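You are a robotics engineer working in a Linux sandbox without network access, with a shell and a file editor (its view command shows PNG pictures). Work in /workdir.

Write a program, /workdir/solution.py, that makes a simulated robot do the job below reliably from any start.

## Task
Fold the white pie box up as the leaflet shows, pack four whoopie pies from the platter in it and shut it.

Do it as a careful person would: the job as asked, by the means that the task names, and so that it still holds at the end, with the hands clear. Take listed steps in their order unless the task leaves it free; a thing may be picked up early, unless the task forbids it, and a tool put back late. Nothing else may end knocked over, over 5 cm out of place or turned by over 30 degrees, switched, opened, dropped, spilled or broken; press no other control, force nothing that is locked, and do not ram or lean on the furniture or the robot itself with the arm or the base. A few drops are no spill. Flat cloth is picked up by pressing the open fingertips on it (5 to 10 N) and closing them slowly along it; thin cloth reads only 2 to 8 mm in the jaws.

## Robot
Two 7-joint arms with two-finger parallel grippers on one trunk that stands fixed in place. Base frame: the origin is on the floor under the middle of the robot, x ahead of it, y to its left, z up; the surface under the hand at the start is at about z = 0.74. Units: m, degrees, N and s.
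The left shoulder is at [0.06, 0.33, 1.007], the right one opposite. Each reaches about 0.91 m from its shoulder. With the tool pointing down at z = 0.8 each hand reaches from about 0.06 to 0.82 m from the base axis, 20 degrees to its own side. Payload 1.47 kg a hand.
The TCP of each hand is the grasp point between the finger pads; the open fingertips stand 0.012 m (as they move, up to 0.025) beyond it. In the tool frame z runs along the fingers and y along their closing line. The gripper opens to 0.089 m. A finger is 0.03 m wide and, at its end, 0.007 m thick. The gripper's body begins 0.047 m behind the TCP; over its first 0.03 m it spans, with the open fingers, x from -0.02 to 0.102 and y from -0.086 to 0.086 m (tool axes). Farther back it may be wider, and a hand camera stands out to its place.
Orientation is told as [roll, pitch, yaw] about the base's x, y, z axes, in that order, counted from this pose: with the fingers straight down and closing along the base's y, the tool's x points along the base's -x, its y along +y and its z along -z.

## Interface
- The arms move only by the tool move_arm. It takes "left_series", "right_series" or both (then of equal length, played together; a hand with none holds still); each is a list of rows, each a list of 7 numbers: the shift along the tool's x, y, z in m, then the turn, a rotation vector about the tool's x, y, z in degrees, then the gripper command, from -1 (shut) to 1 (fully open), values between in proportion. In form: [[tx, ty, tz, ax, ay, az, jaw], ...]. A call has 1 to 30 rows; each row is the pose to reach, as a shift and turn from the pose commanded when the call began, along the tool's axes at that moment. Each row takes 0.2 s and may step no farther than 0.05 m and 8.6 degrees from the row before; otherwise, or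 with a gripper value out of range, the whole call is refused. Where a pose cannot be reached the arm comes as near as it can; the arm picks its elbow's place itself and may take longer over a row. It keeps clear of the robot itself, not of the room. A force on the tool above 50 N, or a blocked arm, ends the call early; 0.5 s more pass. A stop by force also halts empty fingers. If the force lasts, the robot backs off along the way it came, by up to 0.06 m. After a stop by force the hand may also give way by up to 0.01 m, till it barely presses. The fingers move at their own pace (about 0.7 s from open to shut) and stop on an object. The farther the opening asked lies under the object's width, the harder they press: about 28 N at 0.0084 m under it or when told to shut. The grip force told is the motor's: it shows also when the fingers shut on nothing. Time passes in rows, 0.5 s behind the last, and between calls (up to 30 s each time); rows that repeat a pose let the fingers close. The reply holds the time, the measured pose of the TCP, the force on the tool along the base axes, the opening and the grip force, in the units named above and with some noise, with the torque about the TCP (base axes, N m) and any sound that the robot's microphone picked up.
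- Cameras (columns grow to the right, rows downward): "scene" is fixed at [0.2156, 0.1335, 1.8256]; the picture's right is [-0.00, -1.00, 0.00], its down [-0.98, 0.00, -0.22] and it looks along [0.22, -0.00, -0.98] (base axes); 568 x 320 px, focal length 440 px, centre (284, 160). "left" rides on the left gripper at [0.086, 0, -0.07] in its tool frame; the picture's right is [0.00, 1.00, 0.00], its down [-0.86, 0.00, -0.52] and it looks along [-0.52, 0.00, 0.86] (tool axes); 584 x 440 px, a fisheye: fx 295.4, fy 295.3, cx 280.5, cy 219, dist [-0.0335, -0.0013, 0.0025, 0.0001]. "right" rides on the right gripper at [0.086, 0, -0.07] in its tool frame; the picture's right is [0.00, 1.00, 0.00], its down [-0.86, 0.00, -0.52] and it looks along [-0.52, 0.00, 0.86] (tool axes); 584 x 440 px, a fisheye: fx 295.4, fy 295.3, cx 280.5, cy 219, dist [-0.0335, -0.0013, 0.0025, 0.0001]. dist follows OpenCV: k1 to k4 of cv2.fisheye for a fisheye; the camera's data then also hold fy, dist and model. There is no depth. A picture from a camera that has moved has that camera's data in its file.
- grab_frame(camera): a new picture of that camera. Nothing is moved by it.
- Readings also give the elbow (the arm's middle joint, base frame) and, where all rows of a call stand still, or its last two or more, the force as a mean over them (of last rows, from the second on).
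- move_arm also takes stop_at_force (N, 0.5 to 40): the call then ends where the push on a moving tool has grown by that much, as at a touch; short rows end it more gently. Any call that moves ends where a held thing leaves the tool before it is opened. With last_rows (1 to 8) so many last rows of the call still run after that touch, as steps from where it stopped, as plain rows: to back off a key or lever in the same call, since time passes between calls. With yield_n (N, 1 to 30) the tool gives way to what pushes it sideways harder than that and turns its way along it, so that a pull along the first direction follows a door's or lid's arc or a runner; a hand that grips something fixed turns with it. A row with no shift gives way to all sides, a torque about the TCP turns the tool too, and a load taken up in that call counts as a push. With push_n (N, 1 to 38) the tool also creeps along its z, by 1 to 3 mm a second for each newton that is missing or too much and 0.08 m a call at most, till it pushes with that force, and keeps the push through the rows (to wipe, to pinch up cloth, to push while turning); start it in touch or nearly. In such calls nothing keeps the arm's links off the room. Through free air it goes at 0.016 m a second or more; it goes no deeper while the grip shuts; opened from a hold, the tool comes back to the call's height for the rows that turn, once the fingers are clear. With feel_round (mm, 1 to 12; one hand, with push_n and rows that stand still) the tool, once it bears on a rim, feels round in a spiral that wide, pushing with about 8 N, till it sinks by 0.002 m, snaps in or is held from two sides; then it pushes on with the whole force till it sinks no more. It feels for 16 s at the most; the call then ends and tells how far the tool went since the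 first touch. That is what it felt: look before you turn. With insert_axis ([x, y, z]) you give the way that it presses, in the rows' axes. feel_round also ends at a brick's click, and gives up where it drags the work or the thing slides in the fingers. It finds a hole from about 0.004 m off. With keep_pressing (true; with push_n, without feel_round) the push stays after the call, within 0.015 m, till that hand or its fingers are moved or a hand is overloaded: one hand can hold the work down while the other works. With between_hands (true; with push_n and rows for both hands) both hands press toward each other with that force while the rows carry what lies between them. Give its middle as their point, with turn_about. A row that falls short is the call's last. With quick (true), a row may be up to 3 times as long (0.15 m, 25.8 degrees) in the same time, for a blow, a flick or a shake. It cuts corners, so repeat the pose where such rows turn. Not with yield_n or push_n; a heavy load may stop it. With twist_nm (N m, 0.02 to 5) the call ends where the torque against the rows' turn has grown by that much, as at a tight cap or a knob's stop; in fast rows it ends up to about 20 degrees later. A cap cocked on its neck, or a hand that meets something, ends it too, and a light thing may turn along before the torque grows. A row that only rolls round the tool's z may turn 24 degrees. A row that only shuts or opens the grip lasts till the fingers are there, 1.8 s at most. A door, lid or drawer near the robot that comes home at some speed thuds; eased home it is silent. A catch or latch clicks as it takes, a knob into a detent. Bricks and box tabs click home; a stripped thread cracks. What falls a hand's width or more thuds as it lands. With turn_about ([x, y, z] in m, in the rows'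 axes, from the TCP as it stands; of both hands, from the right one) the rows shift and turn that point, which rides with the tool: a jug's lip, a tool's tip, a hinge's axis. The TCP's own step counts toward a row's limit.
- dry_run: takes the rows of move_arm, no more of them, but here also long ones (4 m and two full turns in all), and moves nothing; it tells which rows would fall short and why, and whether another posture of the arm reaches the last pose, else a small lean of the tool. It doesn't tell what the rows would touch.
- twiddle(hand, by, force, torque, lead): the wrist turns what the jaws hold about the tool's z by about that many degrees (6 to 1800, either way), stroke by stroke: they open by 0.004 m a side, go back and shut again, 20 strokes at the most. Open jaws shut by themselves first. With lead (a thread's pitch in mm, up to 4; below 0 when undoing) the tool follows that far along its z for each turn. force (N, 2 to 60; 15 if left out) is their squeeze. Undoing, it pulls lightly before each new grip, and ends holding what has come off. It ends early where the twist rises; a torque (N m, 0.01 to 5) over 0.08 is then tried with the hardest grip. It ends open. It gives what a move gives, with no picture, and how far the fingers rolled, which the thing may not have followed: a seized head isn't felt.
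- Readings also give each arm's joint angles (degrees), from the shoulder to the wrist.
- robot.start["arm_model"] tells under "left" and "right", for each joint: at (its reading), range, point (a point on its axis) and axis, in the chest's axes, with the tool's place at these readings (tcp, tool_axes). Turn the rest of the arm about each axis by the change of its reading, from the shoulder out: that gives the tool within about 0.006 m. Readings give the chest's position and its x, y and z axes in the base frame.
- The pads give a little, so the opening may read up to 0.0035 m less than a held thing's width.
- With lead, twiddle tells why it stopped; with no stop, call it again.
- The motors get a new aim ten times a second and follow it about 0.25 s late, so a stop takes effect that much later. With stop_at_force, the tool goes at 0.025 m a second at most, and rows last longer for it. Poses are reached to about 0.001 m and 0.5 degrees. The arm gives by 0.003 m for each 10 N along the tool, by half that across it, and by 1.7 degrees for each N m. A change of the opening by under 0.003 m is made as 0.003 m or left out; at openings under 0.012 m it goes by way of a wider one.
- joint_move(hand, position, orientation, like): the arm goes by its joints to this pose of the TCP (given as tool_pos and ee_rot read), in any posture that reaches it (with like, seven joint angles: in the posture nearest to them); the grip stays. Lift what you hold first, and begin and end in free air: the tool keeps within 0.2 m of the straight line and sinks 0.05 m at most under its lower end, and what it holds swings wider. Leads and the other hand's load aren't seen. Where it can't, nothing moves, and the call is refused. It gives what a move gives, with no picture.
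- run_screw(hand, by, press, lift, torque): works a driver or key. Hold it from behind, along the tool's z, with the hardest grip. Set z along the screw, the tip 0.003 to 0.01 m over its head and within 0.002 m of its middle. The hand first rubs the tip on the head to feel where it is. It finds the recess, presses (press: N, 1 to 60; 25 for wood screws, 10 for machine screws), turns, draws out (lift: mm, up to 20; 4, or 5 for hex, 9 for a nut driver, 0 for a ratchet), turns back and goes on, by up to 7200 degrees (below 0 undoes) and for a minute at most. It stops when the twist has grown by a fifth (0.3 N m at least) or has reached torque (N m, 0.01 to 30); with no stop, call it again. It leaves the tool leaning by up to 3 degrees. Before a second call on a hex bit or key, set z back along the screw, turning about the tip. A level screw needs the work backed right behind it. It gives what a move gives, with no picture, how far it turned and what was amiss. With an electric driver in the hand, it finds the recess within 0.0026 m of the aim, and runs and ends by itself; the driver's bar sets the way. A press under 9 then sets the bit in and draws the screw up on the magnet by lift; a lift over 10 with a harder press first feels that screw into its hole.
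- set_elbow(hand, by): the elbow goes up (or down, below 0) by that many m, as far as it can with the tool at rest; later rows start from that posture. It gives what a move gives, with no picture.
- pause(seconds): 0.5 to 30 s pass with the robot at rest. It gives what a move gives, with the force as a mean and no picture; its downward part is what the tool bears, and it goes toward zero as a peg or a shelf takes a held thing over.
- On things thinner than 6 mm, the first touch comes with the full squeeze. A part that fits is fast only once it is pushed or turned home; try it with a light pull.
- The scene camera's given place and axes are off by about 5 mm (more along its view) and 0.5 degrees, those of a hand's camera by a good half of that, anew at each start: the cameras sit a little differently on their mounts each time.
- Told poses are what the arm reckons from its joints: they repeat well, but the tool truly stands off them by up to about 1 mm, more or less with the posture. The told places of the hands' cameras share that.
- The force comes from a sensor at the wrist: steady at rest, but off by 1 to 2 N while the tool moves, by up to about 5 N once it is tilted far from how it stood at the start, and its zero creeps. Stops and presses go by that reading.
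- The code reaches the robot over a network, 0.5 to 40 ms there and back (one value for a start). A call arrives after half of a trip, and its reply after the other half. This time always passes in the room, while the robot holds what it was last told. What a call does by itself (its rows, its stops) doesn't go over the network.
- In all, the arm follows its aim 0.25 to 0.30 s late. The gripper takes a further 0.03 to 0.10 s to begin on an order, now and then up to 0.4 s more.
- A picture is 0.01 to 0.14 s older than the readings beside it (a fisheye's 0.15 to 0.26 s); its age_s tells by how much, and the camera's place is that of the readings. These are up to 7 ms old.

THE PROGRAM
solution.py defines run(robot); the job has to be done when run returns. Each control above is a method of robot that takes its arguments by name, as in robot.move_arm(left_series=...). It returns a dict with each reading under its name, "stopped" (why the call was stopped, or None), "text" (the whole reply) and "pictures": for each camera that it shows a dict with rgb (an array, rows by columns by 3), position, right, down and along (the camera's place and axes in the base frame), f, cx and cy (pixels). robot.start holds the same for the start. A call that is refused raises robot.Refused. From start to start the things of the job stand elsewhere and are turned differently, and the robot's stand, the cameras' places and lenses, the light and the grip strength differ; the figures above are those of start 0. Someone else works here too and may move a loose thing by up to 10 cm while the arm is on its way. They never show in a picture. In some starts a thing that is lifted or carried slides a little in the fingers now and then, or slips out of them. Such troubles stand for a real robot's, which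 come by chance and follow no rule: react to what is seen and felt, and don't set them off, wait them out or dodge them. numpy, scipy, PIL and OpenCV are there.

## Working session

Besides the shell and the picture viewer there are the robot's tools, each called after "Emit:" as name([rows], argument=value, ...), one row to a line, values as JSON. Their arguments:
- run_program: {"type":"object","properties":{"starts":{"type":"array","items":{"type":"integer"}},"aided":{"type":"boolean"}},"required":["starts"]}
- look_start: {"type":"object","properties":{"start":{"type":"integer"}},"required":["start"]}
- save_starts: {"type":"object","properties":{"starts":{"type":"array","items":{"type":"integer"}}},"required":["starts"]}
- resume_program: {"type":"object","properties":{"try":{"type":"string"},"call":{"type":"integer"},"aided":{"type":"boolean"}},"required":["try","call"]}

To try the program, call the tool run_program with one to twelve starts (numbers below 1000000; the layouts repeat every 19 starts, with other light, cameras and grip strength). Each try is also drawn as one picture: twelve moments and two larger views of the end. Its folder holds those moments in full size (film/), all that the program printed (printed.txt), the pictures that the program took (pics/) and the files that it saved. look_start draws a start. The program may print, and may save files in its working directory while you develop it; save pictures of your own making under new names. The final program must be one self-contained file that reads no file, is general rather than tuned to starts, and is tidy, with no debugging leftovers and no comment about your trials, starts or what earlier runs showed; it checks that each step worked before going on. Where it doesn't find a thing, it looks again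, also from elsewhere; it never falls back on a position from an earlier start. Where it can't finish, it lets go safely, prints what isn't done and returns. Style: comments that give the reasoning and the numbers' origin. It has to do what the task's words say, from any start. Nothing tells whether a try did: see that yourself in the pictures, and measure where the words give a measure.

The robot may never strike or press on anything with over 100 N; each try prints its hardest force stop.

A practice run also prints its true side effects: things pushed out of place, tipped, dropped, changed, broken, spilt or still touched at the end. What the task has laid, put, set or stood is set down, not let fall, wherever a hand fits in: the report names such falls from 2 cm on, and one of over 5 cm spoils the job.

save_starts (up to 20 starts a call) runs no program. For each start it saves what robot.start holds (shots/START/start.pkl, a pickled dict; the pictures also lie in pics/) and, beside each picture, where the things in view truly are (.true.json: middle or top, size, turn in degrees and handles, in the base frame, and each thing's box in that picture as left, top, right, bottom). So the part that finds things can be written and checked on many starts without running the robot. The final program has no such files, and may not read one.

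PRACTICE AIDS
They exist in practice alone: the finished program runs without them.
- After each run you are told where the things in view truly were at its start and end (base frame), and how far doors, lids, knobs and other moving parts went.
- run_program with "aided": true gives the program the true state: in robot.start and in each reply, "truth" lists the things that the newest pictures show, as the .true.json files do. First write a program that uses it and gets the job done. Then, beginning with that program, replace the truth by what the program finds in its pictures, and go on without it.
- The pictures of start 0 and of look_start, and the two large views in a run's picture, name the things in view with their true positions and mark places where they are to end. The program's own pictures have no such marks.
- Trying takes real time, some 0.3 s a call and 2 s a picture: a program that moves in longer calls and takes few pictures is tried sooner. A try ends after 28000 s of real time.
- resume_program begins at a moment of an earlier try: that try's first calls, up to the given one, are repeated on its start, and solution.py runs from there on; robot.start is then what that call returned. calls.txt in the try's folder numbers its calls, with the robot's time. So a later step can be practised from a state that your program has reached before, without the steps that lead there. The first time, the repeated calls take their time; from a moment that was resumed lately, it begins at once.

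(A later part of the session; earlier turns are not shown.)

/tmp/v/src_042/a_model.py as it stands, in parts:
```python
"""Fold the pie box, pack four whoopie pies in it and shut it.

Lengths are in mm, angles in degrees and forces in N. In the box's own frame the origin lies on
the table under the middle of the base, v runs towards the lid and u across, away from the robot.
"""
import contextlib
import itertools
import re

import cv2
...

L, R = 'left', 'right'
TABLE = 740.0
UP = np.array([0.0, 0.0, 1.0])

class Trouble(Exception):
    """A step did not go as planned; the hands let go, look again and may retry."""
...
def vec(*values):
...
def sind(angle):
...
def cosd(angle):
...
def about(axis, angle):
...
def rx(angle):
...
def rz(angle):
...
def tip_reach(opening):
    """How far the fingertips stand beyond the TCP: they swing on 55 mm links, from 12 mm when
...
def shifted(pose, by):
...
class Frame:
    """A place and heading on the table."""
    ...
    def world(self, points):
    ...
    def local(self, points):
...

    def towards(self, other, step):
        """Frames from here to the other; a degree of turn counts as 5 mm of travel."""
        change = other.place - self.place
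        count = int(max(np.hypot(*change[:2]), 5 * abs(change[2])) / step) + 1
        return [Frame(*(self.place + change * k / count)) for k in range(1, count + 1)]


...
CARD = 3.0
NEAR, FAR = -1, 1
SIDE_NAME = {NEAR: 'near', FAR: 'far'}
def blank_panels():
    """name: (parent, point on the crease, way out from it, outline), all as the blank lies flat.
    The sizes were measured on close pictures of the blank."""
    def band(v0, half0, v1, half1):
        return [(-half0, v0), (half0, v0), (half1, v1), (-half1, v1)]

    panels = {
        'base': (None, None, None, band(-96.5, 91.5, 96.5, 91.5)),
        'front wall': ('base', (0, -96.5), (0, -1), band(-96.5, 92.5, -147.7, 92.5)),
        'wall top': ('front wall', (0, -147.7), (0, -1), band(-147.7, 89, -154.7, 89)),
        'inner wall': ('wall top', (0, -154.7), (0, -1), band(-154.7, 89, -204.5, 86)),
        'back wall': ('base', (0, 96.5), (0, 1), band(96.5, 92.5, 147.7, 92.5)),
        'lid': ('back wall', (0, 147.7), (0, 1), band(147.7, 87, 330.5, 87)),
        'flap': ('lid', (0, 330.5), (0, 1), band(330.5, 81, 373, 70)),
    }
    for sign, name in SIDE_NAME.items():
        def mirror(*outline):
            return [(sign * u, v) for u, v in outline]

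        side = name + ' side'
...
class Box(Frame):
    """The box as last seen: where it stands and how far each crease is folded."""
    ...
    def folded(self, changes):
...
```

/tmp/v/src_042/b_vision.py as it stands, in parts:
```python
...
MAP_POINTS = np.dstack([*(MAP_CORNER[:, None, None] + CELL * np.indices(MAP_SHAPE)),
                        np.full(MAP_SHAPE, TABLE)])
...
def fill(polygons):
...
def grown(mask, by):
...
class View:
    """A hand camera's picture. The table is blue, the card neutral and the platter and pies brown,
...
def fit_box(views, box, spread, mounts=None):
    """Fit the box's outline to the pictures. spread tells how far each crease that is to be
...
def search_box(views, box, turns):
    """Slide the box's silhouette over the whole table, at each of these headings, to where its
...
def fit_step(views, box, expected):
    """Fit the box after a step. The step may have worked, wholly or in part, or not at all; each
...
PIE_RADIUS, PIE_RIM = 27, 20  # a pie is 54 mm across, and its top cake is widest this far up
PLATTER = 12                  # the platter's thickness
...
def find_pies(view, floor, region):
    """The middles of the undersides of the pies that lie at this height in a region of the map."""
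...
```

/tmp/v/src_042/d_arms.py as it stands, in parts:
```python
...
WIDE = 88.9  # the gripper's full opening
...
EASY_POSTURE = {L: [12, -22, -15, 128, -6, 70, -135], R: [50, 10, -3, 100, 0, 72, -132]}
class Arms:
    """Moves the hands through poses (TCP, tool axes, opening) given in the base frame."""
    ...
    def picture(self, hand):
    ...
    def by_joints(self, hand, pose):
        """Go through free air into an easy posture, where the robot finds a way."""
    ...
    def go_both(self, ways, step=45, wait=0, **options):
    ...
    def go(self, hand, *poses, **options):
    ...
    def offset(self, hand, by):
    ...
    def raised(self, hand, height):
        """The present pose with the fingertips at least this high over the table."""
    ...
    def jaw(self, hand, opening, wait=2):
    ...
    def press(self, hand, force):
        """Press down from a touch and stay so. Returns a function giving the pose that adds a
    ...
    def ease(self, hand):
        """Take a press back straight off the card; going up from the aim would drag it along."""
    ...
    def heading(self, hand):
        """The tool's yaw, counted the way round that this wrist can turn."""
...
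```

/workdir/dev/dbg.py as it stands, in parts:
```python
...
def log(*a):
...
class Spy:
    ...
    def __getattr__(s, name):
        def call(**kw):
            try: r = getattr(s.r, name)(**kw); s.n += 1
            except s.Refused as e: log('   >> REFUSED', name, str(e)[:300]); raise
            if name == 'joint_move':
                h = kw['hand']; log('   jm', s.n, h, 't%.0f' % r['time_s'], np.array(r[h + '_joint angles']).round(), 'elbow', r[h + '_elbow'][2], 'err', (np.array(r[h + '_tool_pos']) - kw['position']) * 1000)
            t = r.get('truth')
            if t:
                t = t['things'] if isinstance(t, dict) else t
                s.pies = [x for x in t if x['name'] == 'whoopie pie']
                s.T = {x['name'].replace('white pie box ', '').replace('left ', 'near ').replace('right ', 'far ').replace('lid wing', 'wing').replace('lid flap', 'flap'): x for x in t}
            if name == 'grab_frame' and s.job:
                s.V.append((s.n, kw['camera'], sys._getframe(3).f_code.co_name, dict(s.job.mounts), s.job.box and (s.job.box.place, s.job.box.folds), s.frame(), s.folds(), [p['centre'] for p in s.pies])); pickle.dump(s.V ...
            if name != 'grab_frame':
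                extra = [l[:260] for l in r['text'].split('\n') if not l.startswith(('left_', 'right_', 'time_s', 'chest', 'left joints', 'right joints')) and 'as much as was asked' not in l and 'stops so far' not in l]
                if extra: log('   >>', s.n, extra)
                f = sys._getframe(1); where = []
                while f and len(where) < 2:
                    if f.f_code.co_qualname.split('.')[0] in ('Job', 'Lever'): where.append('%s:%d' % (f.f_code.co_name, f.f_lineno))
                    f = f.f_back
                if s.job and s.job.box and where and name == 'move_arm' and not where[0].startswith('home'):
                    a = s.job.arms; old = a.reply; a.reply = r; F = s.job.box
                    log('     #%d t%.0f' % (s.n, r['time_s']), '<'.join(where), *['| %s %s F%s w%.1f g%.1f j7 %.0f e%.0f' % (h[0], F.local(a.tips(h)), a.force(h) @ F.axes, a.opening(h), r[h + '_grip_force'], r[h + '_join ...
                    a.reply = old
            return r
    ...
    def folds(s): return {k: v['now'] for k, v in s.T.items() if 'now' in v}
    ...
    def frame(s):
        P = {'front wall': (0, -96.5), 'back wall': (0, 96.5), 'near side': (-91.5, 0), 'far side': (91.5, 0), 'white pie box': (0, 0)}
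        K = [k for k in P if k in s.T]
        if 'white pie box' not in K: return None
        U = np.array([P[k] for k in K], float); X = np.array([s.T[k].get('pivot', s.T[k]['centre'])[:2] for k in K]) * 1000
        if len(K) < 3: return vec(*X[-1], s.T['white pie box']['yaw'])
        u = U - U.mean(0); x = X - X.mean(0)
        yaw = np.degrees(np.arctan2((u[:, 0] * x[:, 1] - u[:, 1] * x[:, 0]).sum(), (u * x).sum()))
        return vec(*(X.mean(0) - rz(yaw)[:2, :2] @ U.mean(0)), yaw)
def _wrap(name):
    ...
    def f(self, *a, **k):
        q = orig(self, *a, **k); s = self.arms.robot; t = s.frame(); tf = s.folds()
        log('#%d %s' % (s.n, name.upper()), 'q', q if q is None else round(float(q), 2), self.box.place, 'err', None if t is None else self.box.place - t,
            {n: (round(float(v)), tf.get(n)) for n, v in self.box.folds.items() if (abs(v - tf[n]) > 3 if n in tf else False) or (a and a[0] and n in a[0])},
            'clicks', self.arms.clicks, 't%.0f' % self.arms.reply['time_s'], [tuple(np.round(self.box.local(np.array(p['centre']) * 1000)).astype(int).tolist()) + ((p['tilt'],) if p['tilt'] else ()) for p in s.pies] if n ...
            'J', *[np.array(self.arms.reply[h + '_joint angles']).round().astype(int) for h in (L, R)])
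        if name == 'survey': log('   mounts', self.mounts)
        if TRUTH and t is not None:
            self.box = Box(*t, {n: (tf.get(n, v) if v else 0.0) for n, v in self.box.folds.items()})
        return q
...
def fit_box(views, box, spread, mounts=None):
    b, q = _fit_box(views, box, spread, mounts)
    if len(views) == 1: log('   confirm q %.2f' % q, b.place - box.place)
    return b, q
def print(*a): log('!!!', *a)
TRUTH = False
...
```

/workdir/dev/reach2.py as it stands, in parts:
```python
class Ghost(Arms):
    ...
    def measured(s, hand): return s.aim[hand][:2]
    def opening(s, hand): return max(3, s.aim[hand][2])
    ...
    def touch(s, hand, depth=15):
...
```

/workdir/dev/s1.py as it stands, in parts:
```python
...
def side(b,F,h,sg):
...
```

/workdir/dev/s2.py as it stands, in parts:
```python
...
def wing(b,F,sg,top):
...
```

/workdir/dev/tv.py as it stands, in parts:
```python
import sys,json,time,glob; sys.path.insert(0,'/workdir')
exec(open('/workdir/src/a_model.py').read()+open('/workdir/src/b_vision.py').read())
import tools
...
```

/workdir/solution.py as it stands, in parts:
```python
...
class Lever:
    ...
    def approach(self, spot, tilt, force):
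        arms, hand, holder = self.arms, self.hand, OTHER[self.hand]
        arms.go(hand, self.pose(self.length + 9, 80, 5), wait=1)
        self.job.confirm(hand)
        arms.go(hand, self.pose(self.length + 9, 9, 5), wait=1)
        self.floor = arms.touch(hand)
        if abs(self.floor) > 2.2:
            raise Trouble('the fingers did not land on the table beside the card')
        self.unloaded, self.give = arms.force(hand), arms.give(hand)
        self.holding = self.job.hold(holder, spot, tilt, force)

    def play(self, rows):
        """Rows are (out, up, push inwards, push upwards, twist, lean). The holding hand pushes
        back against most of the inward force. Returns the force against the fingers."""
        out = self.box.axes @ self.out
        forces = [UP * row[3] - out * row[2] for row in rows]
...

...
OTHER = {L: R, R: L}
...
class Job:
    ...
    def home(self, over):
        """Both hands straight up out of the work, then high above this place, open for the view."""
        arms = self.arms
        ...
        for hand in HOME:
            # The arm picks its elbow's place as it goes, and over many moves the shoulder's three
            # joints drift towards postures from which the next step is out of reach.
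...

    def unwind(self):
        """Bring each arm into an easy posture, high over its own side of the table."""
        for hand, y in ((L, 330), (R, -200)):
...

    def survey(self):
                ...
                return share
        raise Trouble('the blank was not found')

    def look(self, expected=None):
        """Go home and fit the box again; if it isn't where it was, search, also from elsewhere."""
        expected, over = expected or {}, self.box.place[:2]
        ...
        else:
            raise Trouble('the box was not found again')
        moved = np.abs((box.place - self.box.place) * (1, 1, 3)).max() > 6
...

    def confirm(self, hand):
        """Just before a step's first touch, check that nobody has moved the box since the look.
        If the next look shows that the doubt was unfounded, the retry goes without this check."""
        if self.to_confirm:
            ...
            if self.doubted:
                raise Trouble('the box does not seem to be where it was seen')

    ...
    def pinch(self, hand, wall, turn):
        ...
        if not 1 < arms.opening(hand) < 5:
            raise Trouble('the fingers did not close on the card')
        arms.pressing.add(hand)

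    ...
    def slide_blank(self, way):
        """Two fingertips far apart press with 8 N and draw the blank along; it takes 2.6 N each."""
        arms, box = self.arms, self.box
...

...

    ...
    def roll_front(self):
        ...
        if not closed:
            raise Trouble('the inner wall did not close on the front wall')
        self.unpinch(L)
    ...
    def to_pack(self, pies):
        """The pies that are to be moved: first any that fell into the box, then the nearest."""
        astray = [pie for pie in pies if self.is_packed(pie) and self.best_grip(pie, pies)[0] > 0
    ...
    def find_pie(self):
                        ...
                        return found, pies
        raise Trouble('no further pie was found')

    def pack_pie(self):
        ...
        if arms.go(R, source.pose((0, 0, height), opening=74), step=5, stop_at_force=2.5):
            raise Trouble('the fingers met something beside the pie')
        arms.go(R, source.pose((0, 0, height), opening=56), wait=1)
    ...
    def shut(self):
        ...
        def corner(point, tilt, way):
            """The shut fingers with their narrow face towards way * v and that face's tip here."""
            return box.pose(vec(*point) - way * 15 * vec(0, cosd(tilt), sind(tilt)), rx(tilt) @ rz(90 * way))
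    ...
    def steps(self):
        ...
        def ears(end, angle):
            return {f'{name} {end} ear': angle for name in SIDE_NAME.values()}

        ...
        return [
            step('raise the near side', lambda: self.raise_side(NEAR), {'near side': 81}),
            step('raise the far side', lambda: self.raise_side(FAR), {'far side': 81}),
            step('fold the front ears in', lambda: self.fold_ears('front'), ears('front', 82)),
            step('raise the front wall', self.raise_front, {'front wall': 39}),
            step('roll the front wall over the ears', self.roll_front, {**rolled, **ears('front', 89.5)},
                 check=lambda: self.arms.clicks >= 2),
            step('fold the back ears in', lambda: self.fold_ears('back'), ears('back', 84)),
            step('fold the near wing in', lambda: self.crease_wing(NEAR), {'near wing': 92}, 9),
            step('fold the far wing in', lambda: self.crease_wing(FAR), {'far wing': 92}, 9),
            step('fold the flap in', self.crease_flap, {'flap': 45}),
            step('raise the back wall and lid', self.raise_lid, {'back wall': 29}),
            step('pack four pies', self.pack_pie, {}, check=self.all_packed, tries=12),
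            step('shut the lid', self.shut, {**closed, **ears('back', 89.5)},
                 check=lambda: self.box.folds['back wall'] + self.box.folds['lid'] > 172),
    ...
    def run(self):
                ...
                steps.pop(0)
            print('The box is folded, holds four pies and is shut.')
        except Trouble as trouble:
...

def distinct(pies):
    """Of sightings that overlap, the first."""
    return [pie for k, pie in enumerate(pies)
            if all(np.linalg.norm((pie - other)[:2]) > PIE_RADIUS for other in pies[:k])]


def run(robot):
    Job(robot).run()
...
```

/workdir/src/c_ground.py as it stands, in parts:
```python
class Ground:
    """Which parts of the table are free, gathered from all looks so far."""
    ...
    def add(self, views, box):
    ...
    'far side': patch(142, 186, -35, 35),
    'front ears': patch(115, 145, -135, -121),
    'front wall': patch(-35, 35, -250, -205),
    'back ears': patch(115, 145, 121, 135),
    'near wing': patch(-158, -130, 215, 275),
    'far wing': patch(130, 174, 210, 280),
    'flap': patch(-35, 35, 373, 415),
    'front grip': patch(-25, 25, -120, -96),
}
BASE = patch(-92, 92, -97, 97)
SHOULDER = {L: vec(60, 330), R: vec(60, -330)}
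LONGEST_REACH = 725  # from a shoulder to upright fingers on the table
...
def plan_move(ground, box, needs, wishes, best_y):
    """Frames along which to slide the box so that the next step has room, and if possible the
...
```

```bash
cd /workdir && cp -r src /tmp/v/src_047 && cat > src/e_job.py <<'EOF'

# ---------------------------------------------------------------------------------- folding

class Lever:
    """Raises a panel that lies flat on the table, where no finger fits under it. With the jaws
    40 mm open, one fingertip pushes into the panel's free edge and lifts it by friction. The hand
    then twists so that the other finger, whose tip is by now lower than the card, takes over and
    can't slip off. The other hand holds the card down meanwhile.

    out leads from the crease to the free edge, which is length away; across runs along the crease.
    lift is the force at the edge that makes the crease yield (about 0.27 N m for these creases),
    and push, at least twice that, presses hard enough for friction to carry it."""

    def __init__(self, job, hand, name, crease, out, across, length, lift, push, turn=np.eye(3)):
        self.job, self.arms, self.box, self.hand = job, job.arms, job.box, hand
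        self.flat = job.box.folds[name] < 10
        self.crease, self.out, self.across = vec(*crease, 0), vec(*out, 0), vec(*across, 0)
        self.length, self.lift, self.push, self.turn = length, lift, push, turn
        self.edge = self.floor = 0.0  # how far the edge and the table are felt to be off the model

    def pose(self, out, up, twist=0, lean=0):
        """The foremost finger corner this far out from the crease, the lowest this high. The
        corners lie half the opening plus a fingertip's 7 mm aside, and half its 30 mm ahead."""
        turn = about(np.cross(self.across, self.out), twist) @ about(np.cross(UP, self.across), lean)
        corners = np.array([27 * k * self.across - 15 * self.out for k in (-1, 1)]) @ turn.T
        tips = (self.crease + self.out * (out + self.edge - (corners @ self.out).min())
                + UP * (up + self.floor - corners[:, 2].min()))
        return self.box.pose(tips, turn @ self.turn, 40)

    def approach(self, spot, tilt, force):
        """Feel for the table 9 mm outside the edge, then hold the card down at this spot."""
        arms, hand, holder = self.arms, self.hand, OTHER[self.hand]
        arms.go(hand, self.pose(self.length + 9, 80, 5), wait=1)
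        self.job.confirm(hand)
        arms.go(hand, self.pose(self.length + 9, 9, 5), wait=1)
        self.floor = arms.touch(hand)
        if abs(self.floor) > 2.2:  # on the card they would stand 3 mm up
            raise Trouble('the fingers did not land on the table beside the card')
        self.give = arms.give(hand)
        self.holding = self.job.hold(holder, spot, tilt, force)

    def play(self, rows):
        """Rows are (out, up, push inwards, push upwards, twist, lean). The holding hand pushes
        back against three quarters of the inward force, and the table's friction does the rest."""
        out = self.box.axes @ self.out
        forces = [UP * row[3] - out * row[2] for row in rows]
        self.arms.play({
            self.hand: [shifted(self.pose(*row[:2], *row[4:]), self.give @ force)
                        for row, force in zip(rows, forces)],
            OTHER[self.hand]: [self.holding(-0.75 * force * (1, 1, 0)) for force in forces]})

    def stroke(self):
        """Bring the panel upright and ease it back to the 40 degrees or so where it stays."""
        length, push = self.length, self.push
        # A light press on the table keeps the fingertip from riding up over the card.
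        self.play([(length + 4, 0, 0, -2, 5)] + [(length, 0, push * k, -2.5, 5) for k in (0, 0.3, 0.65, 1, 1)])
        if self.flat:
            self.edge += (self.arms.measured(self.hand)[0] - self.pose(length, 0, 5)[0]) @ self.box.axes @ self.out

        def lift(angle):  # the crease's resistance at the edge: it yields at 14 degrees, then softens
            return self.lift * np.interp(angle, (0, 14, 60, 90), (0, 1, 0.75, 0.65))

        gap = 7  # leaning 8 degrees lifts the first finger this far, and the card with it
        first = np.degrees(gap / length)
        rows = [(length, 0, push, lift(first * k) - 1, 5, 8 * k) for k in (0.1, 0.25, 0.45, 0.65, 0.85, 1)]
        rows += [(length, 0, 0.9 * push, lift(first) - 1, twist, 8) for twist in (3, 1, -1, -3, -5)]
        for angle in np.r_[np.linspace(first, 30, int(length / 10))[1:], np.arange(36, 89, 6.5)]:
            # The steeper the panel, the more of the turning is done by the inward push alone.
            inwards = min(0.9 * push, 1.25 * lift(angle) / sind(angle))
            upwards = max(-1, (lift(angle) - inwards * sind(angle)) / cosd(angle))
            below = np.interp(angle, (25, 88), (gap, 2 * gap))
            rows.append((length * cosd(angle), length * sind(angle) - below, inwards, upwards, -5, 8))
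        self.play(rows + rows[-1:])
        self.play([(length * cosd(angle) + clear, length * sind(angle) - 2 * gap, 0, 0, -5, 8)
                   for angle, clear in ((80, 0), (70, 0), (60, 0), (50, 1), (42, 4), (38, 8))])

    def leave(self):
        self.arms.go(self.hand, self.pose(self.length + 12, 0.6 * self.length), self.pose(self.length + 12, 100))


HOME = {L: (180, 35), R: (-90, 0)}  # v and yaw of the hands over the box between steps
HOME_HEIGHT = 255                   # from here each camera sees nearly the whole blank
VIEWPOINTS = ((0, 0), (-40, -60), (40, 60), (40, -50), (-30, 50))  # shifts of home for further looks
LEAN_AWAY = {L: rx(-35) @ rz(180), R: rx(35)}  # a holding hand leans to its own side, clear of the other
# The best y for the box while the hands work on its front and on its lid: either end then lies
# between the shoulders, and the blank's front end stays clear of the right arm's side of the table.
FRONT_WORK, LID_WORK = 260, 130
# With the front wall locked, the side walls and front ears are drawn upright too.
LOCKED = {'front wall': 89.5, 'wall top': 85, 'inner wall': 94, 'near side': 89, 'far side': 89,
          'near front ear': 89.5, 'far front ear': 89.5}
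PIE_GRIP = 47  # the cake gives way with about 0.45 N a mm from 52 on: 2 N here, far under the 7 that dent
# Where the pies go: 18 mm apart, and far enough from the walls for the lid's wings and flap.
PLACES = ((36, 37), (-36, 37), (36, -35), (-36, -35))

# rests are the angles at which a step's creases come to rest, slack how far they may fall short.
Step = collections.namedtuple('Step', 'what action rests slack check', defaults=(14, lambda: True))


class Job:
    def __init__(self, robot):
        self.arms, self.ground = Arms(robot), Ground()
        self.mounts = {L: np.zeros(6), R: np.zeros(6)}
        self.views, self.box = {}, None
        self.to_confirm = self.doubted = False

    # ------------------------------------------------------------------------------ looking

    def view(self, hand, close=False):
        return View(hand, self.arms.picture(hand), self.mounts[hand], self.views[hand] if close else None)

    def home(self, over):
        """Both hands straight up out of the work, then high above this place, open for the view."""
        arms = self.arms
        for hand in list(arms.pressing):
            arms.ease(hand)
        above = Frame(*np.clip(over[:2], (360, 60), (520, 330)))  # within both arms' reach
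        for _ in range(2):
            try:
                arms.go_both({hand: [arms.raised(hand, 100),
                                     above.pose((0, v, HOME_HEIGHT), rz(arms.heading(hand)), WIDE)]
                              for hand, (v, _) in HOME.items()})
                arms.face({hand: yaw for hand, (_, yaw) in HOME.items()})
                break
            except Trouble:
                self.unwind()
        for hand in HOME:
            # The arm picks its elbow's place as it goes, and over many moves the shoulder's three
            # joints drift towards postures from which the next step is out of reach.
            if np.abs(np.subtract(arms.reply[hand + '_joint angles'], EASY_POSTURE[hand])[:3]).max() > 40:
                arms.by_joints(hand, arms.aim[hand])
        arms.go_both({hand: [arms.aim[hand]] for hand in HOME})  # a picture is up to 0.26 s old

    def unwind(self):
        """Bring each arm into an easy posture, high over its own side of the table."""
        for hand, y in ((L, 330), (R, -200)):
            self.arms.by_joints(hand, Frame(400, y, HOME[hand][1]).pose((0, 0, 300), opening=WIDE))

    def survey(self):
        """Find the flat blank, from up to three places. Seen from opposite headings, a camera's
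        mounting error shows with opposite signs, so the same fit takes it from 3 mm down to about 1."""
        self.unwind()
        for over in ((400, 150), (480, 280), (380, 60)):
            self.home(over)
            self.views = {hand: self.view(hand) for hand in (L, R)}
            self.arms.face({L: 180, R: -180})
            self.arms.go_both({hand: [self.arms.offset(hand, (30, 60, 0))] for hand in (L, R)}, wait=2)
            views = [*self.views.values(), self.view(L), self.view(R)]
            mounts = dict(self.mounts)
            box, share = fit_box(views, search_box(views, Box(430, 200, 0), np.arange(-60, 61, 5)), {}, mounts)
            if share > 0.75:  # a wrong fit matches well under half of the outline
                self.mounts, self.box, self.to_confirm = mounts, box, True
                self.ground.add(views, box)
                return
        raise Trouble('the blank was not found')

    def look(self, expected=None, viewpoint=0):
        """Go home and fit the box again; if it isn't where it was, search, also from elsewhere."""
        expected, over = expected or {}, self.box.place[:2]
        for aside in np.roll(VIEWPOINTS, -viewpoint, 0):
            self.home(over + aside)
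            self.views = {hand: self.view(hand) for hand in (L, R)}
            views = list(self.views.values())
            fits = [fit_step(views, self.box, expected)]
            if fits[0][1] < 0.8:
                for case in (expected, {}):
                    found = search_box(views, self.box.folded(case), self.box.yaw + np.arange(-45, 46, 5))
                    fits.append(fit_step(views, Box(*found.place, self.box.folds), expected))
            box, share = max(fits, key=lambda fit: fit[1])
            if share > 0.6:
                break
        else:
            raise Trouble('the box was not found again')
        self.box, self.to_confirm, self.doubted = box, box.differs(self.box) or not self.doubted, False
        self.ground.add(views, box)

    def confirm(self, hand):
        """Just before a step's first touch, check that nobody has moved the box since the look.
        If the next look shows that the doubt was unfounded, the retry goes without this check."""
        if self.to_confirm:
            self.to_confirm = False
            spread = {name: 5 for name, angle in self.box.folds.items() if angle}
            box, share = fit_box([self.view(hand, close=True)], self.box, spread)
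            self.doubted = share < 0.45 or box.differs(self.box)  # from so close the fingers hide much
            if self.doubted:
                raise Trouble('the box does not seem to be where it was seen')

    def pies_in(self, view):
        """The pies in a picture: in the box, on the bare table, or on the platter."""
        inside = fill([self.box.world(BASE)])
        beside = ((grown(self.ground.top(), -30) > 0) & (grown(inside, 21) == 0)
                  & (np.linalg.norm(MAP_POINTS[..., :2] - SHOULDER[R], axis=-1) < LONGEST_REACH))
        bare = cv2.blur(np.float32(view.cardness < -0.5), (27, 27)) > 0.25  # blue shows all round
        return distinct(find_pies(view, CARD, grown(inside, -18) > 0) + find_pies(view, 0, beside & bare)
                        + find_pies(view, PLATTER, beside & ~bare))

    # ------------------------------------------------------------------------------ handling

    def let_go(self):
        """After trouble, set down a pie that may be held and free the card without pulling at it."""
        arms = self.arms
        with contextlib.suppress(Trouble):
            if arms.aim[R][2] == PIE_GRIP:
                arms.go(R, arms.offset(R, UP * (TABLE + 5 - arms.tips(R)[2])), step=5, stop_at_force=2.5)
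                self.release_pie()
            for hand in (L, R):
                if hand in arms.pressing:
                    arms.ease(hand)
                if arms.grip(hand) > 1 and arms.opening(hand) > 1:
                    arms.jaw(hand, min(WIDE, max(36, arms.opening(hand) + 16)))

    def hold(self, hand, spot, tilt, force):
        """Press the card to the table with shut fingertips; see Arms.press for what is returned."""
        arms = self.arms
        if hand == L:
            arms.face({L: 180})
        arms.go(hand, self.box.pose((*spot, 90), tilt), wait=1)
        self.confirm(hand)
        arms.go(hand, self.box.pose((*spot, 11), tilt), wait=1)
        arms.touch(hand)
        return arms.press(hand, force)

    def pinch(self, hand, wall, turn):
        """Take an upright panel between the fingers at this point. It may lean out by 10 degrees,
        so the jaws come down wide and a little outside it."""
        arms, box = self.arms, self.box
        above = vec(wall[0] * 1.05, wall[1], 100)
        arms.go(hand, box.pose(above, turn, 44), wait=1)
        self.confirm(hand)
        arms.go(hand, box.pose((*above[:2], wall[2]), turn, 44))
        arms.go(hand, box.pose(wall, turn, 20), wait=1)
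        arms.go(hand, box.pose(wall, turn, 0), wait=3)
        if not 1 < arms.opening(hand) < 5:  # one thickness of card
            raise Trouble('the fingers did not close on the card')
        arms.pressing.add(hand)

    def unpinch(self, hand):
        self.arms.pressing.discard(hand)
        self.arms.jaw(hand, 36)

    def make_room(self, needs, wishes, best_y):
        """Slide the box to where a step has room. Card can slip under the fingers, so look and repeat."""
        for _ in range(3):
            way = plan_move(self.ground, self.box, needs, wishes, best_y)
            if not way:
                return
            (self.slide_tray if self.is_locked() else self.slide_blank)(way)
            self.box = Box(*way[-1].place, self.box.folds)
            self.look()

    def slide_blank(self, way):
        """Two fingertips far apart press with 8 N and draw the blank along; it takes 2.6 N each."""
        arms, box = self.arms, self.box
        spots, turns = {L: vec(0, 210, 0), R: vec(0, -125, 0)}, {L: rz(45), R: rz(-30)}

        def pose(frame, hand, height):
            return frame.pose(spots[hand] + height * UP, turns[hand])

        arms.go_both({hand: [pose(box, hand, 80)] for hand in spots}, wait=1)
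        self.confirm(L)
        arms.go_both({hand: [pose(box, hand, 12)] for hand in spots}, wait=1)
        heights = {hand: arms.touch(hand) for hand in spots}
        paths = {}
        for hand, height in heights.items():
            give = arms.give(hand)
            poses = [pose(frame, hand, height) for frame in [box] + way]
            moves = [np.zeros(3)] + [b[0] - a[0] for a, b in zip(poses, poses[1:])]
            paths[hand] = [shifted(each, give @ (2.6 * move / (np.linalg.norm(move) + 0.5) - 8 * UP))
                           for each, move in zip(poses, moves)]
            paths[hand] += [paths[hand][-1], pose(way[-1], hand, height + 2)]
        arms.play(paths)

    def slide_tray(self, way):
        """Once it is locked, the double front wall is stiff enough to lead the box by."""
        arms = self.arms

        def pose(frame, height, opening):
            return frame.pose((0, -93, height), opening=opening)

        arms.go(R, pose(self.box, 85, 40), wait=1)
        self.confirm(R)
        arms.go(R, pose(self.box, 25, 40))
        arms.go(R, pose(self.box, 25, 18), wait=1)
        arms.go(R, pose(self.box, 25, 0), wait=3)
        arms.go(R, *[pose(frame, 25, 0) for frame in way], wait=2)
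        arms.go(R, pose(way[-1], 25, 36), wait=2)

    # ------------------------------------------------------------------------------ the box
    # A crease springs back by 50 to 65 degrees, less the longer it was held. So whatever has to
    # stand by itself is bent that far past upright and held there for 3 or 4 s.

    def raise_side(self, sign):
        name = SIDE_NAME[sign] + ' side'
        self.make_room([name], ['far side', 'front ears', 'front wall'], FRONT_WORK)
        hand = R if sign == NEAR else L
        lever = Lever(self, hand, name, (sign * 91.5, 0), (sign, 0), (0, sign), 50.5, 5.6, 12)
        lever.approach((-sign * 10, -sign * 15), LEAN_AWAY[OTHER[hand]], 24)
        lever.stroke()
        # With the hand level again, both fingers take the wall over to 142 degrees, on an arc well
        # below its edge, and then follow it back.
        lever.play([(50, 22, 0, 0, -2, 4), (50, 24, 0, 0)])
        rows = [(36, 25, 0, 0), (26, 30, 2, 0), (15, 34, 3, 0), (5, 34, 4, 0), (-5, 34, 4, 0), (-13, 34, 4, -1),
                (-21, 34, 4, -2), (-28, 33, 4, -3), (-33, 31, 4, -3), (-36, 29, 4, -4)]
        lever.play(rows + rows[-1:] * 20)
        lever.play([(out, up, 0, 0) for out, up in ((-33, 32), (-28, 38), (-15, 46), (0, 53), (10, 60), (10, 90))])
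        self.arms.go(hand, self.box.pose((sign * 90, 120 * sign, 130), opening=40))

    def fold_ears(self, end):
        """Shut fingers come down outside each ear and sweep it round its crease to 145 degrees."""
        if end == 'front':
            self.make_room(['front ears'], ['front wall'], FRONT_WORK)
        else:
            self.make_room(['back ears', 'front grip'], ['near wing', 'far wing', 'flap'], LID_WORK)
        arms, box = self.arms, self.box
        hand, along = (R, -1) if end == 'front' else (L, 1)
        self.hold(OTHER[hand], (0, 20 if hand == R else 10), LEAN_AWAY[OTHER[hand]], 17)
        for sign in (NEAR, FAR):
            def pose(u, v, height=22):
                return box.pose((sign * u, along * v, height))

            arms.go(hand, pose(130, 128, 90), pose(130, 128), wait=1)
            arms.go(hand, pose(78, 128), pose(55, 115), pose(57, 69), step=12, wait=15)
            arms.go(hand, pose(55, 110), pose(55, 112, 90), step=20)
        arms.go(hand, box.pose((0, along * 200, 130)))

    def raise_front(self):
        """Front wall, wall top and inner wall come up as one plate, 108 mm long."""
        self.make_room(['front wall'], [], FRONT_WORK)
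        self.arms.face({R: -90})
        lever = Lever(self, R, 'front wall', (0, -96.5), (0, -1), (-1, 0), 108, 2.6, 8, rz(-90))
        lever.approach((0, 0), LEAN_AWAY[L], 22)
        lever.stroke()
        lever.leave()

    def roll_front(self):
        """Roll the inner wall over the ears and down inside, while the left hand holds the far
        side. wall is the front wall's angle, roll the sum of the two creases at its top, and tilt
        how far the hand leans back from the box."""
        arms, box = self.arms, self.box

        def face(wall, roll, along=38):
            """A point on the inner wall's outer face, and its normal."""
            normal = vec(0, -sind(wall + roll), -cosd(wall + roll))
            ahead = vec(0, -cosd(wall + roll), sind(wall + roll))
            top = vec(0, -96.5 - 51.2 * cosd(wall), 1.5 + 51.2 * sind(wall))
            return top + along * ahead + 7 * (ahead if roll <= 90 else vec(0, 1, 0)) + 1.5 * normal, normal

        def across(tilt):
            return vec(0, cosd(tilt), sind(tilt))

        def shut_on(point, normal, tilt):
            return box.pose(point + 7 * abs(across(tilt) @ normal) * normal, rx(tilt))

        def inner_on(point, tilt, opening):
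            return box.pose(point - across(tilt) * opening / 2, rx(tilt), opening)

        def outer_on(height, tilt, opening):
            return box.pose(vec(0, -98, height) + across(tilt) * opening / 2, rx(tilt), opening)

        def squeeze(height, tilt):
            arms.go(R, (*outer_on(height, tilt, arms.opening(R))[:2], 0), wait=3)

        arms.face({L: 90})
        self.pinch(L, (91.5, 35, 22), rx(-30) @ rz(90))
        # Shut fingers push the plate up against the ears and bend its upper half over them. When
        # they draw back, it stays hooked by about 50 degrees.
        rest = box.folds['front wall']
        clear = -117 - 108 * cosd(rest)
        arms.go(R, box.pose((0, clear - 5, 115), rx(30)), box.pose((0, clear, 108 * sind(rest) - 20), rx(30)))
        arms.go(R, *[shut_on(*face(wall, 0, 36), 30) for wall in np.linspace(rest - 4, 85, 6)], step=16)
        give = arms.give(R)
        arms.go(R, *[shifted(shut_on(*face(90, roll, 36), 30), -give @ box.axes @ face(90, roll)[1] * min(5, roll / 10))
                     for roll in (0, 15, 30, 45, 60, 75, 85, 95, 100)], step=8, wait=10)
        arms.go(R, *[shut_on(*face(wall, roll), tilt) for wall, roll, tilt in (
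            (90, 90, 32), (80, 75, 36), (70, 65, 40), (55, 60, 43), (40, 55, 45), (30, 50, 45))], step=12)
        # The open jaws now span the hook. The outer finger keeps the front wall up, and the inner
        # one carries the inner wall round as the hand comes upright.
        arms.go(R, inner_on(face(30, 50)[0], 45, 62), step=8, wait=3)
        for wall, roll, tilt in ((45, 60, 45), (55, 63, 45), (65, 65, 45), (75, 70, 44), (83, 78, 41)):
            arms.go(R, inner_on(face(wall, roll)[0], tilt, 62), step=8, wait=1)
        for roll, tilt in ((90, 35), (105, 30), (120, 24), (135, 17), (150, 11)):
            point, normal = face(90, roll)
            arms.go(R, shifted(inner_on(point, tilt, (point[1] + 98) / cosd(tilt)), give @ (-5 * normal[2] * UP)),
                    step=6, wait=2)
        arms.go(R, outer_on(6, 5, 29), step=3, wait=2)
        arms.go(R, outer_on(6, 3, 23), step=3, wait=2)
        # The tabs drag on the base. Rising while they squeeze, the fingers lift them along until
        # the two walls lie together, which with the gap for the ears is 10 to 11 mm.
        for _ in range(3):
            for height in (6, 9, 12, 15, 18):
                squeeze(height, 3)
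                if arms.opening(R) < 14:
                    break
            for height in (12, 9, 7):
                squeeze(height, 0)
            if arms.opening(R) < 11.5:
                break
        closed = arms.opening(R) < 14
        arms.jaw(R, 40)
        if not closed:
            raise Trouble('the inner wall did not close on the front wall')
        self.unpinch(L)
        arms.go_both({L: [arms.raised(L, 100), box.pose((60, 120, 140), rz(90), 36)], R: [arms.raised(R, 80)]})
        self.lock_front()

    def lock_front(self):
        """Press on the wall's top, in the middle and if need be over each tab, till both have clicked."""
        arms, box = self.arms, self.box
        for u in (0, -45, 45):
            arms.go(R, box.pose((u, -92, 80)), wait=3)
            arms.go(R, box.pose((u, -92, 64)), wait=1)
            arms.touch(R)
            arms.press(R, 28)
            arms.go(R, arms.aim[R], wait=15)
            arms.ease(R)
            arms.go(R, arms.raised(R, 80))
            if arms.clicks >= 2:
                self.box = box.folded(LOCKED)
                return

    def is_locked(self):
        """The inner wall lies within the box's outline, so the clicks have to tell for it."""
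        return self.arms.clicks >= 2 and self.box.folds['front wall'] > 76

    def crease_wing(self, sign):
        """Wings and flap are creased before the lid is raised, while the table still backs it. For
        the near wing both hands turn round, which keeps their cameras clear of the robot."""
        name = SIDE_NAME[sign] + ' wing'
        self.make_room([name, 'front grip'], ['far wing', 'flap'], LID_WORK)
        if sign == NEAR:
            self.arms.face({L: 180, R: -180})
        turn = rz(180 if sign == NEAR else 0)
        length, radius, top = 42.5, 30.5, 160  # bent to 160 degrees it rests at 92, and clears the side wall
        lever = Lever(self, L, name, (sign * 87, 245), (sign, 0), (0, 1), length, 6, 12, turn)
        lever.approach((-sign * 22, 228), rx(42) @ turn, 24)
        lever.stroke()
        lever.play([(length, 18, 0, 0, -2, 4), (length, 19.5, 0, 0)])
        rows = [(length * cosd(angle) + 1.5, min(radius, length * sind(angle) - 8), 3 * (angle > 50), 0)
                for angle in (45, 60, 75, 90)]
        rows += [(radius * cosd(angle) + 1.5 * sind(angle), 1.5 + radius * sind(angle) - 1.5 * cosd(angle),
                  5 * sind(angle), 5 * cosd(angle)) for angle in np.arange(100, top + 1, 10)]
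        lever.play(rows + rows[-1:] * 20)
        lever.play([((radius + clear) * cosd(angle), (radius + clear) * sind(angle) + 3, 0, 0) for angle, clear in (
            (top - 8, 0), (top - 25, 2), (top - 45, 5), (105, 12), (90, 22), (85, 60))])
        self.arms.go(L, self.box.pose((sign * 100, 340, 130), turn, 40))

    def crease_flap(self):
        """The flap stays at 45 degrees, so that it later springs against the front wall and holds the lid."""
        self.make_room(['flap', 'front grip'], [], LID_WORK)
        self.arms.face({L: 270})
        lever = Lever(self, L, 'flap', (0, 330.5), (0, 1), (1, 0), 42.5, 6, 12, rz(-90))
        lever.approach((-15, 225), rx(42), 24)
        lever.stroke()
        lever.leave()

    def raise_lid(self):
        """Swing lid and back wall up by the far wing. The lid's weight takes them back to 29 degrees,
        which leaves the box open for packing, and room for a finger behind the lid."""
        arms, box = self.arms, self.box
        crease, grip = vec(0, 96.5, 1.5), vec(87, 270, 20)

        def pose(angle, opening=0, above=0):
            return box.pose(crease + rx(angle) @ (grip + above * UP - crease), rx(angle - 27) @ rz(-90), opening)

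        arms.face({L: 270})
        self.hold(R, (-25, 10), LEAN_AWAY[R], 18)
        self.pinch(L, grip, rx(-27) @ rz(-90))
        arms.go(L, *map(pose, range(5, 81, 5)), step=20, wait=12)
        arms.go(L, *map(pose, range(75, 25, -5)), step=20, wait=1)
        self.unpinch(L)
        arms.go(L, pose(30, 36, 90))

    def shut(self):
        """Push the lid over and tuck its flap in. The box is light, so one hand always stands
        against it where the other would push it to."""
        arms, box = self.arms, self.box

        def corner(point, tilt, way):
            """The shut fingers with their narrow face towards way * v and that face's tip here."""
            return box.pose(vec(*point) - way * 15 * vec(0, cosd(tilt), sind(tilt)), rx(tilt) @ rz(90 * way))

        def on_lid(wall, lid, along, inwards):
            return (vec(0, 96.5 + 51.2 * cosd(wall), 1.5 + 51.2 * sind(wall))
                    + rx(wall + lid) @ vec(0, along, inwards))

        def behind_lid(wall, lid, along, tilt):
            return corner(on_lid(wall, lid, along, -1.5), tilt, -1)

        def on_flap(lid, flap):  # 26 mm down the flap, whose crease is 182.8 mm along the lid
            return corner(on_lid(90, lid, 182.8 + 26 * cosd(flap) + 1.5 * sind(flap),
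                                 26 * sind(flap) - 1.5 * cosd(flap)), 12, 1)

        # The left hand pushes the back wall up against the ears and the lid on to 62 degrees.
        arms.face({L: 270, R: -270})
        arms.go(R, corner((0, -115, 100), 15, 1), wait=1)
        self.confirm(R)
        arms.go(R, corner((0, -108, 30), 15, 1), corner((0, -98, 30), 15, 1))
        arms.go(L, corner((0, 400, 240), -10, -1), corner((0, 385, 45), -30, -1), behind_lid(10, 0, 168, -30))
        arms.go(L, *[behind_lid(*each, -30) for each in (
            (20, 0, 168), (35, 0, 166), (50, 0, 165), (65, 0, 164), (80, 0, 162), (90, 0, 160), (90, 15, 157),
            (90, 30, 155))], behind_lid(90, 45, 153, -24), step=15, wait=1)
        arms.go(R, corner((0, -150, 40), 12, 1), corner((0, -150, 170), 12, 1))
        arms.go(L, behind_lid(90, 54, 152, -20), behind_lid(90, 62, 152, -16), step=15, wait=1)
        # The right hand takes the lid over by its flap, and the left goes behind the back wall.
        arms.go(R, shifted(on_flap(62, 45), 25 * UP))
        arms.go(R, on_flap(63, 51), step=8, wait=1)
        arms.pressing.add(R)
        arms.go(L, arms.offset(L, box.axes @ (0, 10, 20)), step=8)
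        arms.go(L, corner((0, 120, 130), -16, -1), corner((0, 112, 44), -16, -1))
        backing = corner((0, 98, 44), -16, -1)
        arms.go(L, backing, step=5, wait=1)
        # Bent past 100 degrees, which takes 5 N, the flap's edge passes inside the front wall.
        give = {hand: arms.give(hand) for hand in (L, R)}
        for lid, flap in ((63, 60), (63, 70), (63, 80), (64, 90), (66, 100), (70, 104), (74, 104), (77, 103),
                          (80, 101)):
            force = box.axes @ vec(0, sind(lid), -cosd(lid)) * 5 * min(1, (flap - 45) / 50)
            arms.go_both({R: [shifted(on_flap(lid, flap), give[R] @ force)],
                          L: [shifted(backing, -give[L] @ (force * (1, 1, 0)))]}, step=4, wait=1)
        arms.go_both({R: [shifted(on_flap(80, 97), box.axes @ (0, -8, 0))], L: [backing]}, step=3, wait=2)
        arms.pressing.clear()
        # Last, the lid's front is pushed down to the walls' height.
        arms.go(R, arms.offset(R, box.axes @ (0, -10, 0)), arms.offset(R, box.axes @ (0, -10, 45)),
                box.pose((0, -62, 105), rz(90)))
        arms.go(R, box.pose((0, -66, 80), rz(90)), box.pose((0, -66, 53), rz(90)), step=3, wait=10)
        arms.go(R, box.pose((0, -66, 70), rz(90)), step=4)
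        arms.go(L, arms.offset(L, box.axes @ (0, 20, 0)))

    def is_shut(self):
        """A level lid has turned 180 degrees in all; on an untucked flap it stands 12 or more short."""
        return self.box.folds['back wall'] + self.box.folds['lid'] > 171

    # ------------------------------------------------------------------------------ the pies

    def best_grip(self, pie, pies):
        """(room for the fingers, their yaw) at a pie; diagonal to the box where that fits. Open
        by 74 mm, the fingers take up from 35 to 49 mm on either side."""
        others = [other for other in pies if np.linalg.norm(other - pie) > PIE_RADIUS]

        def room(yaw):
            fingers = Frame(*pie[:2], yaw).world([(x, y, 0) for x in (-15, 0, 15) for y in (-49, -35, 35, 49)])
            beyond = (np.abs(self.box.local(fingers)[:, :2] - (0, 2)) - (91.5, 93)).max(1)
            walls = (-beyond if self.is_packed(pie) else beyond).min() - 5
            return min([walls, 5] + [np.linalg.norm((fingers - other)[:, :2], axis=1).min() - PIE_RADIUS
                                     for other in others])

        yaws = self.box.yaw - vec(45, 30, 60, 15, 75, 0, 90, 105, 120, 135, 150, 165)
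        return max(((room(yaw), yaw) for yaw in yaws), key=lambda grip: grip[0])

    def is_packed(self, pie):
        return np.abs(self.box.local(pie)[:2]).max() < 90

    def to_pack(self, pies):
        """The pies that are to be moved: first any that fell into the box, then the nearest."""
        astray = [pie for pie in pies if self.is_packed(pie) and self.best_grip(pie, pies)[0] > 0
                  and np.linalg.norm(self.box.local(pie)[:2] - PLACES, axis=1).min() > 14]
        return astray + sorted((pie for pie in pies if not self.is_packed(pie)),
                               key=lambda pie: np.linalg.norm(pie - self.box.origin))

    def holds(self, count):
        """Whether the last look showed this many pies in their places."""
        pies = [pie for pie in self.pies_in(self.views[R]) if self.is_packed(pie)]
        return len(pies) >= count and not self.to_pack(pies)

    def find_pie(self):
        """Bring the right hand over the next pie, which a close picture has to bear out. If there
        is none, look over the right side of the table. Returns that pie and all that are known."""
        arms, pies = self.arms, self.pies_in(self.views[R])
        for lookout in (None, (470, -170), (580, -230), (380, -260), (560, -60)):
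            if lookout:
                arms.go(R, arms.raised(R, 150), Frame(*lookout).pose((0, 0, HOME_HEIGHT), opening=WIDE), wait=2)
                view = self.view(R, close=True)
                self.ground.add([view], self.box)
                pies = distinct(self.pies_in(view) + pies)
            for pie in self.to_pack(pies):
                over = Frame(*pie[:2], self.box.yaw - 45)
                arms.go(R, *[over.pose((0, 0, height), opening=74) for height in (150, 75)], wait=2)
                near = self.pies_in(self.view(R, close=True))
                pies = distinct(near + [other for other in pies if other is not pie])
                for found in near:
                    if np.linalg.norm((found - pie)[:2]) < 20:
                        return found, pies
        raise Trouble('no further pie was found')

    def pack_pie(self):
        """Take a pie 5 mm above its underside, so that the pads bear on both cakes, carry it 15 mm
        over the front wall and set it down. If something is in the way there, it goes back."""
        arms, box = self.arms, self.box
        arms.go(L, box.pose((0, 260, HOME_HEIGHT + 20), rz(35), WIDE))
        pie, pies = self.find_pie()
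        source, height = Frame(*pie[:2], self.best_grip(pie, pies)[1]), pie[2] - TABLE + 5
        others = [box.local(other)[:2] for other in pies if other is not pie]
        place = max(PLACES, key=lambda at: min([60] + [np.linalg.norm(other - at) for other in others]))

        arms.go(R, *[source.pose((0, 0, z), opening=74) for z in (75, 62 if self.is_packed(pie) else 50)], wait=1)
        if arms.go(R, source.pose((0, 0, height), opening=74), step=5, stop_at_force=2.5):
            raise Trouble('the fingers met something beside the pie')
        # Shutting in two stages keeps the fingers from overshooting. On soft cake they may still
        # chatter for a while, and would lose it then, so the grip has to read calm twice running.
        arms.go(R, source.pose((0, 0, height), opening=56), wait=1)
        calm = []
        while calm[-2:] != [True, True] and len(calm) < 7:
            arms.go(R, source.pose((0, 0, height), opening=PIE_GRIP), wait=1 if calm else 3)
            calm.append(bool(arms.grip(R) < 4 and arms.opening(R) < PIE_GRIP + 2.5))
        for spot, down in ((Frame(*box.world((*place, 0))[:2], box.yaw - 45), CARD + 5), (source, height)):
            arms.go(R, arms.raised(R, 72), step=20)
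            arms.go(R, spot.pose((0, 0, 72), opening=PIE_GRIP), step=30, wait=1)
            arms.go(R, spot.pose((0, 0, down), opening=PIE_GRIP), step=5, stop_at_force=2.5)
            if arms.tips(R)[2] < TABLE + down + 18:  # on another pie it would stop 28 mm short
                break
        self.release_pie()

    def release_pie(self):
        """Open only 5 mm a side, which leaves the neighbours alone."""
        arms = self.arms
        arms.go(R, (arms.aim[R][0] - (tip_reach(PIE_GRIP) - tip_reach(64)) * UP, arms.aim[R][1], 64), wait=2)
        arms.go(R, arms.raised(R, 90), step=30)

    # ------------------------------------------------------------------------------ the whole job

    def steps(self):
        def ears(end, angle):
            return {f'{name} {end} ear': angle for name in SIDE_NAME.values()}

        closed = {'back wall': 88, 'lid': 92, 'flap': 87, 'near wing': 92, 'far wing': 92, **ears('back', 89.5)}
        return [
            Step('raise the near side', partial(self.raise_side, NEAR), {'near side': 81}),
            Step('raise the far side', partial(self.raise_side, FAR), {'far side': 81}),
            Step('fold the front ears in', partial(self.fold_ears, 'front'), ears('front', 82)),
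            Step('raise the front wall', self.raise_front, {'front wall': 39}),
            Step('roll the front wall over the ears', self.roll_front, LOCKED, np.inf, self.is_locked),
            Step('fold the back ears in', partial(self.fold_ears, 'back'), ears('back', 84)),
            # A wing that leans out by 9 degrees would land on the side wall.
            Step('fold the near wing in', partial(self.crease_wing, NEAR), {'near wing': 92}, 9),
            Step('fold the far wing in', partial(self.crease_wing, FAR), {'far wing': 92}, 9),
            Step('fold the flap in', self.crease_flap, {'flap': 45}),
            Step('raise the back wall and lid', self.raise_lid, {'back wall': 29}),
            *[Step(f'pack pie {count}', self.pack_pie, {}, check=partial(self.holds, count)) for count in (1, 2, 3, 4)],
            Step('shut the lid', self.shut, closed, check=self.is_shut),
        ]

    def carry_out(self, step):
        """Do a step until a look shows it done. Each look is from another place, so that a fault
        of one view can't repeat."""
        for viewpoint in range(len(VIEWPOINTS)):
            try:
                step.action()
            except Trouble as trouble:
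                print(f'While trying to {step.what}: {trouble}.')
                self.let_go()
            self.look(step.rests, viewpoint)
            if all(self.box.folds[name] > angle - step.slack for name, angle in step.rests.items()) and step.check():
                return
        raise Trouble(f'{len(VIEWPOINTS)} attempts to {step.what} failed')

    def run(self):
        steps = self.steps()
        try:
            self.survey()
            while steps:
                self.carry_out(steps[0])
                steps.pop(0)
            print('The box is folded, holds four pies and is shut.')
        except Trouble as trouble:
            print(f'Giving up: {trouble}. Not done: {", ".join(step.what for step in steps)}.')
            self.let_go()
            with contextlib.suppress(Trouble):
                self.arms.go_both({hand: [self.arms.raised(hand, 150)] for hand in (L, R)})


def run(robot):
    Job(robot).run()
EOF
python - <<'EOF'
p='src/a_model.py'; s=open(p).read()
s=s.replace('''"""Fold the pie box, pack four whoopie pies in it and shut it.

Lengths''','''"""Fold the pie box, pack four whoopie pies in it and shut it.

A model of the blank, with an angle for each crease, is fitted to the hand cameras' pictures before
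and after every step. All moves are laid out on that model, and a step that doesn't show as done
is repeated.

Lengths''')
s=s.replace("import contextlib\nimport itertools\nimport re\n","import collections\nimport contextlib\nimport itertools\nimport re\nfrom functools import partial\n")
s=s.replace("L, R = 'left', 'right'\n","L, R = 'left', 'right'\nOTHER = {L: R, R: L}\n")
s=s.replace('''    def towards(self, other, step):''','''    def differs(self, other):
        """By more than two fits to pictures do: 6 mm or 2 degrees."""
        return np.abs((self.place - other.place) * (1, 1, 3)).max() > 6

    def towards(self, other, step):''')
open(p,'w').write(s)
p='src/b_vision.py'; s=open(p).read()
s+='''

def distinct(pies):
    """Of sightings that overlap, the first."""
    return [pie for k, pie in enumerate(pies)
            if all(np.linalg.norm((pie - other)[:2]) > PIE_RADIUS for other in pies[:k])]
'''
open(p,'w').write(s)
p='dev/dbg.py'; s=open(p).read()
s=s.replace("q = orig(self, *a, **k); s = self.arms.robot","orig(self, *a, **k); q = _Q[-1]; s = self.arms.robot")
s=s.replace("    if len(views) == 1: log(","    if mounts: _Q.append(q)\n    if len(views) == 1: log(")
s=s.replace("def print(*a)","_Q = []; _fit_step = fit_step\ndef fit_step(*a):\n    r = _fit_step(*a); _Q.append(r[1]); return r\ndef print(*a)")
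open(p,'w').write(s)
EOF
cat src/*.py > /tmp/v/final.py; awk 'length>120 {print FILENAME": "FNR": "length}' /tmp/v/final.py; python -m pyflakes /tmp/v/final.py 2>&1 | head; diff <(cat /tmp/v/src_047/e_job.py | grep -v '^\s*#' ) <(grep -v '^\s*#' src/e_job.py) | grep -c '^[<>]'; grep -h -E 'LOOK' runs/04[27]_*/log.txt | grep -oE "'back wall': \([0-9]+, [0-9.]+\), 'lid': \([0-9]+, [0-9.None]+\)" | tr -d "'" | tr '\n' ';'
```

```text
python3.13: No module named pyflakes
322
back wall: (88, 87.5), lid: (89, 92.6);back wall: (90, 87.5), lid: (87, 92.4);back wall: (87, 87.6), lid: (88, 93.0);back wall: (89, 87.5), lid: (89, 92.5);back wall: (87, 87.5), lid: (89, 92.7);back wall: (88, 87.5), lid: (88, 92.7);back wall: (90, 87.6), lid: (87, 93.0);back wall: (90, 87.5), lid: (87, 92.7);back wall: (84, 87.6), lid: (90, 92.8);back wall: (87, 87.6), lid: (88, 93.0);back wall: (86, 87.6), lid: (88, 92.9);back wall: (89, 87.5), lid: (87, 92.4);back wall: (86, 87.6), lid: (88, 92.8);back wall: (87, 87.6), lid: (88, 92.9);back wall: (88, 87.5), lid: (87, 92.6);back wall: (87, 87.5), lid: (90, 92.6);back wall: (85, 87.5), lid: (81, 92.1);back wall: (84, 87.5), lid: (90, 92.1);
```

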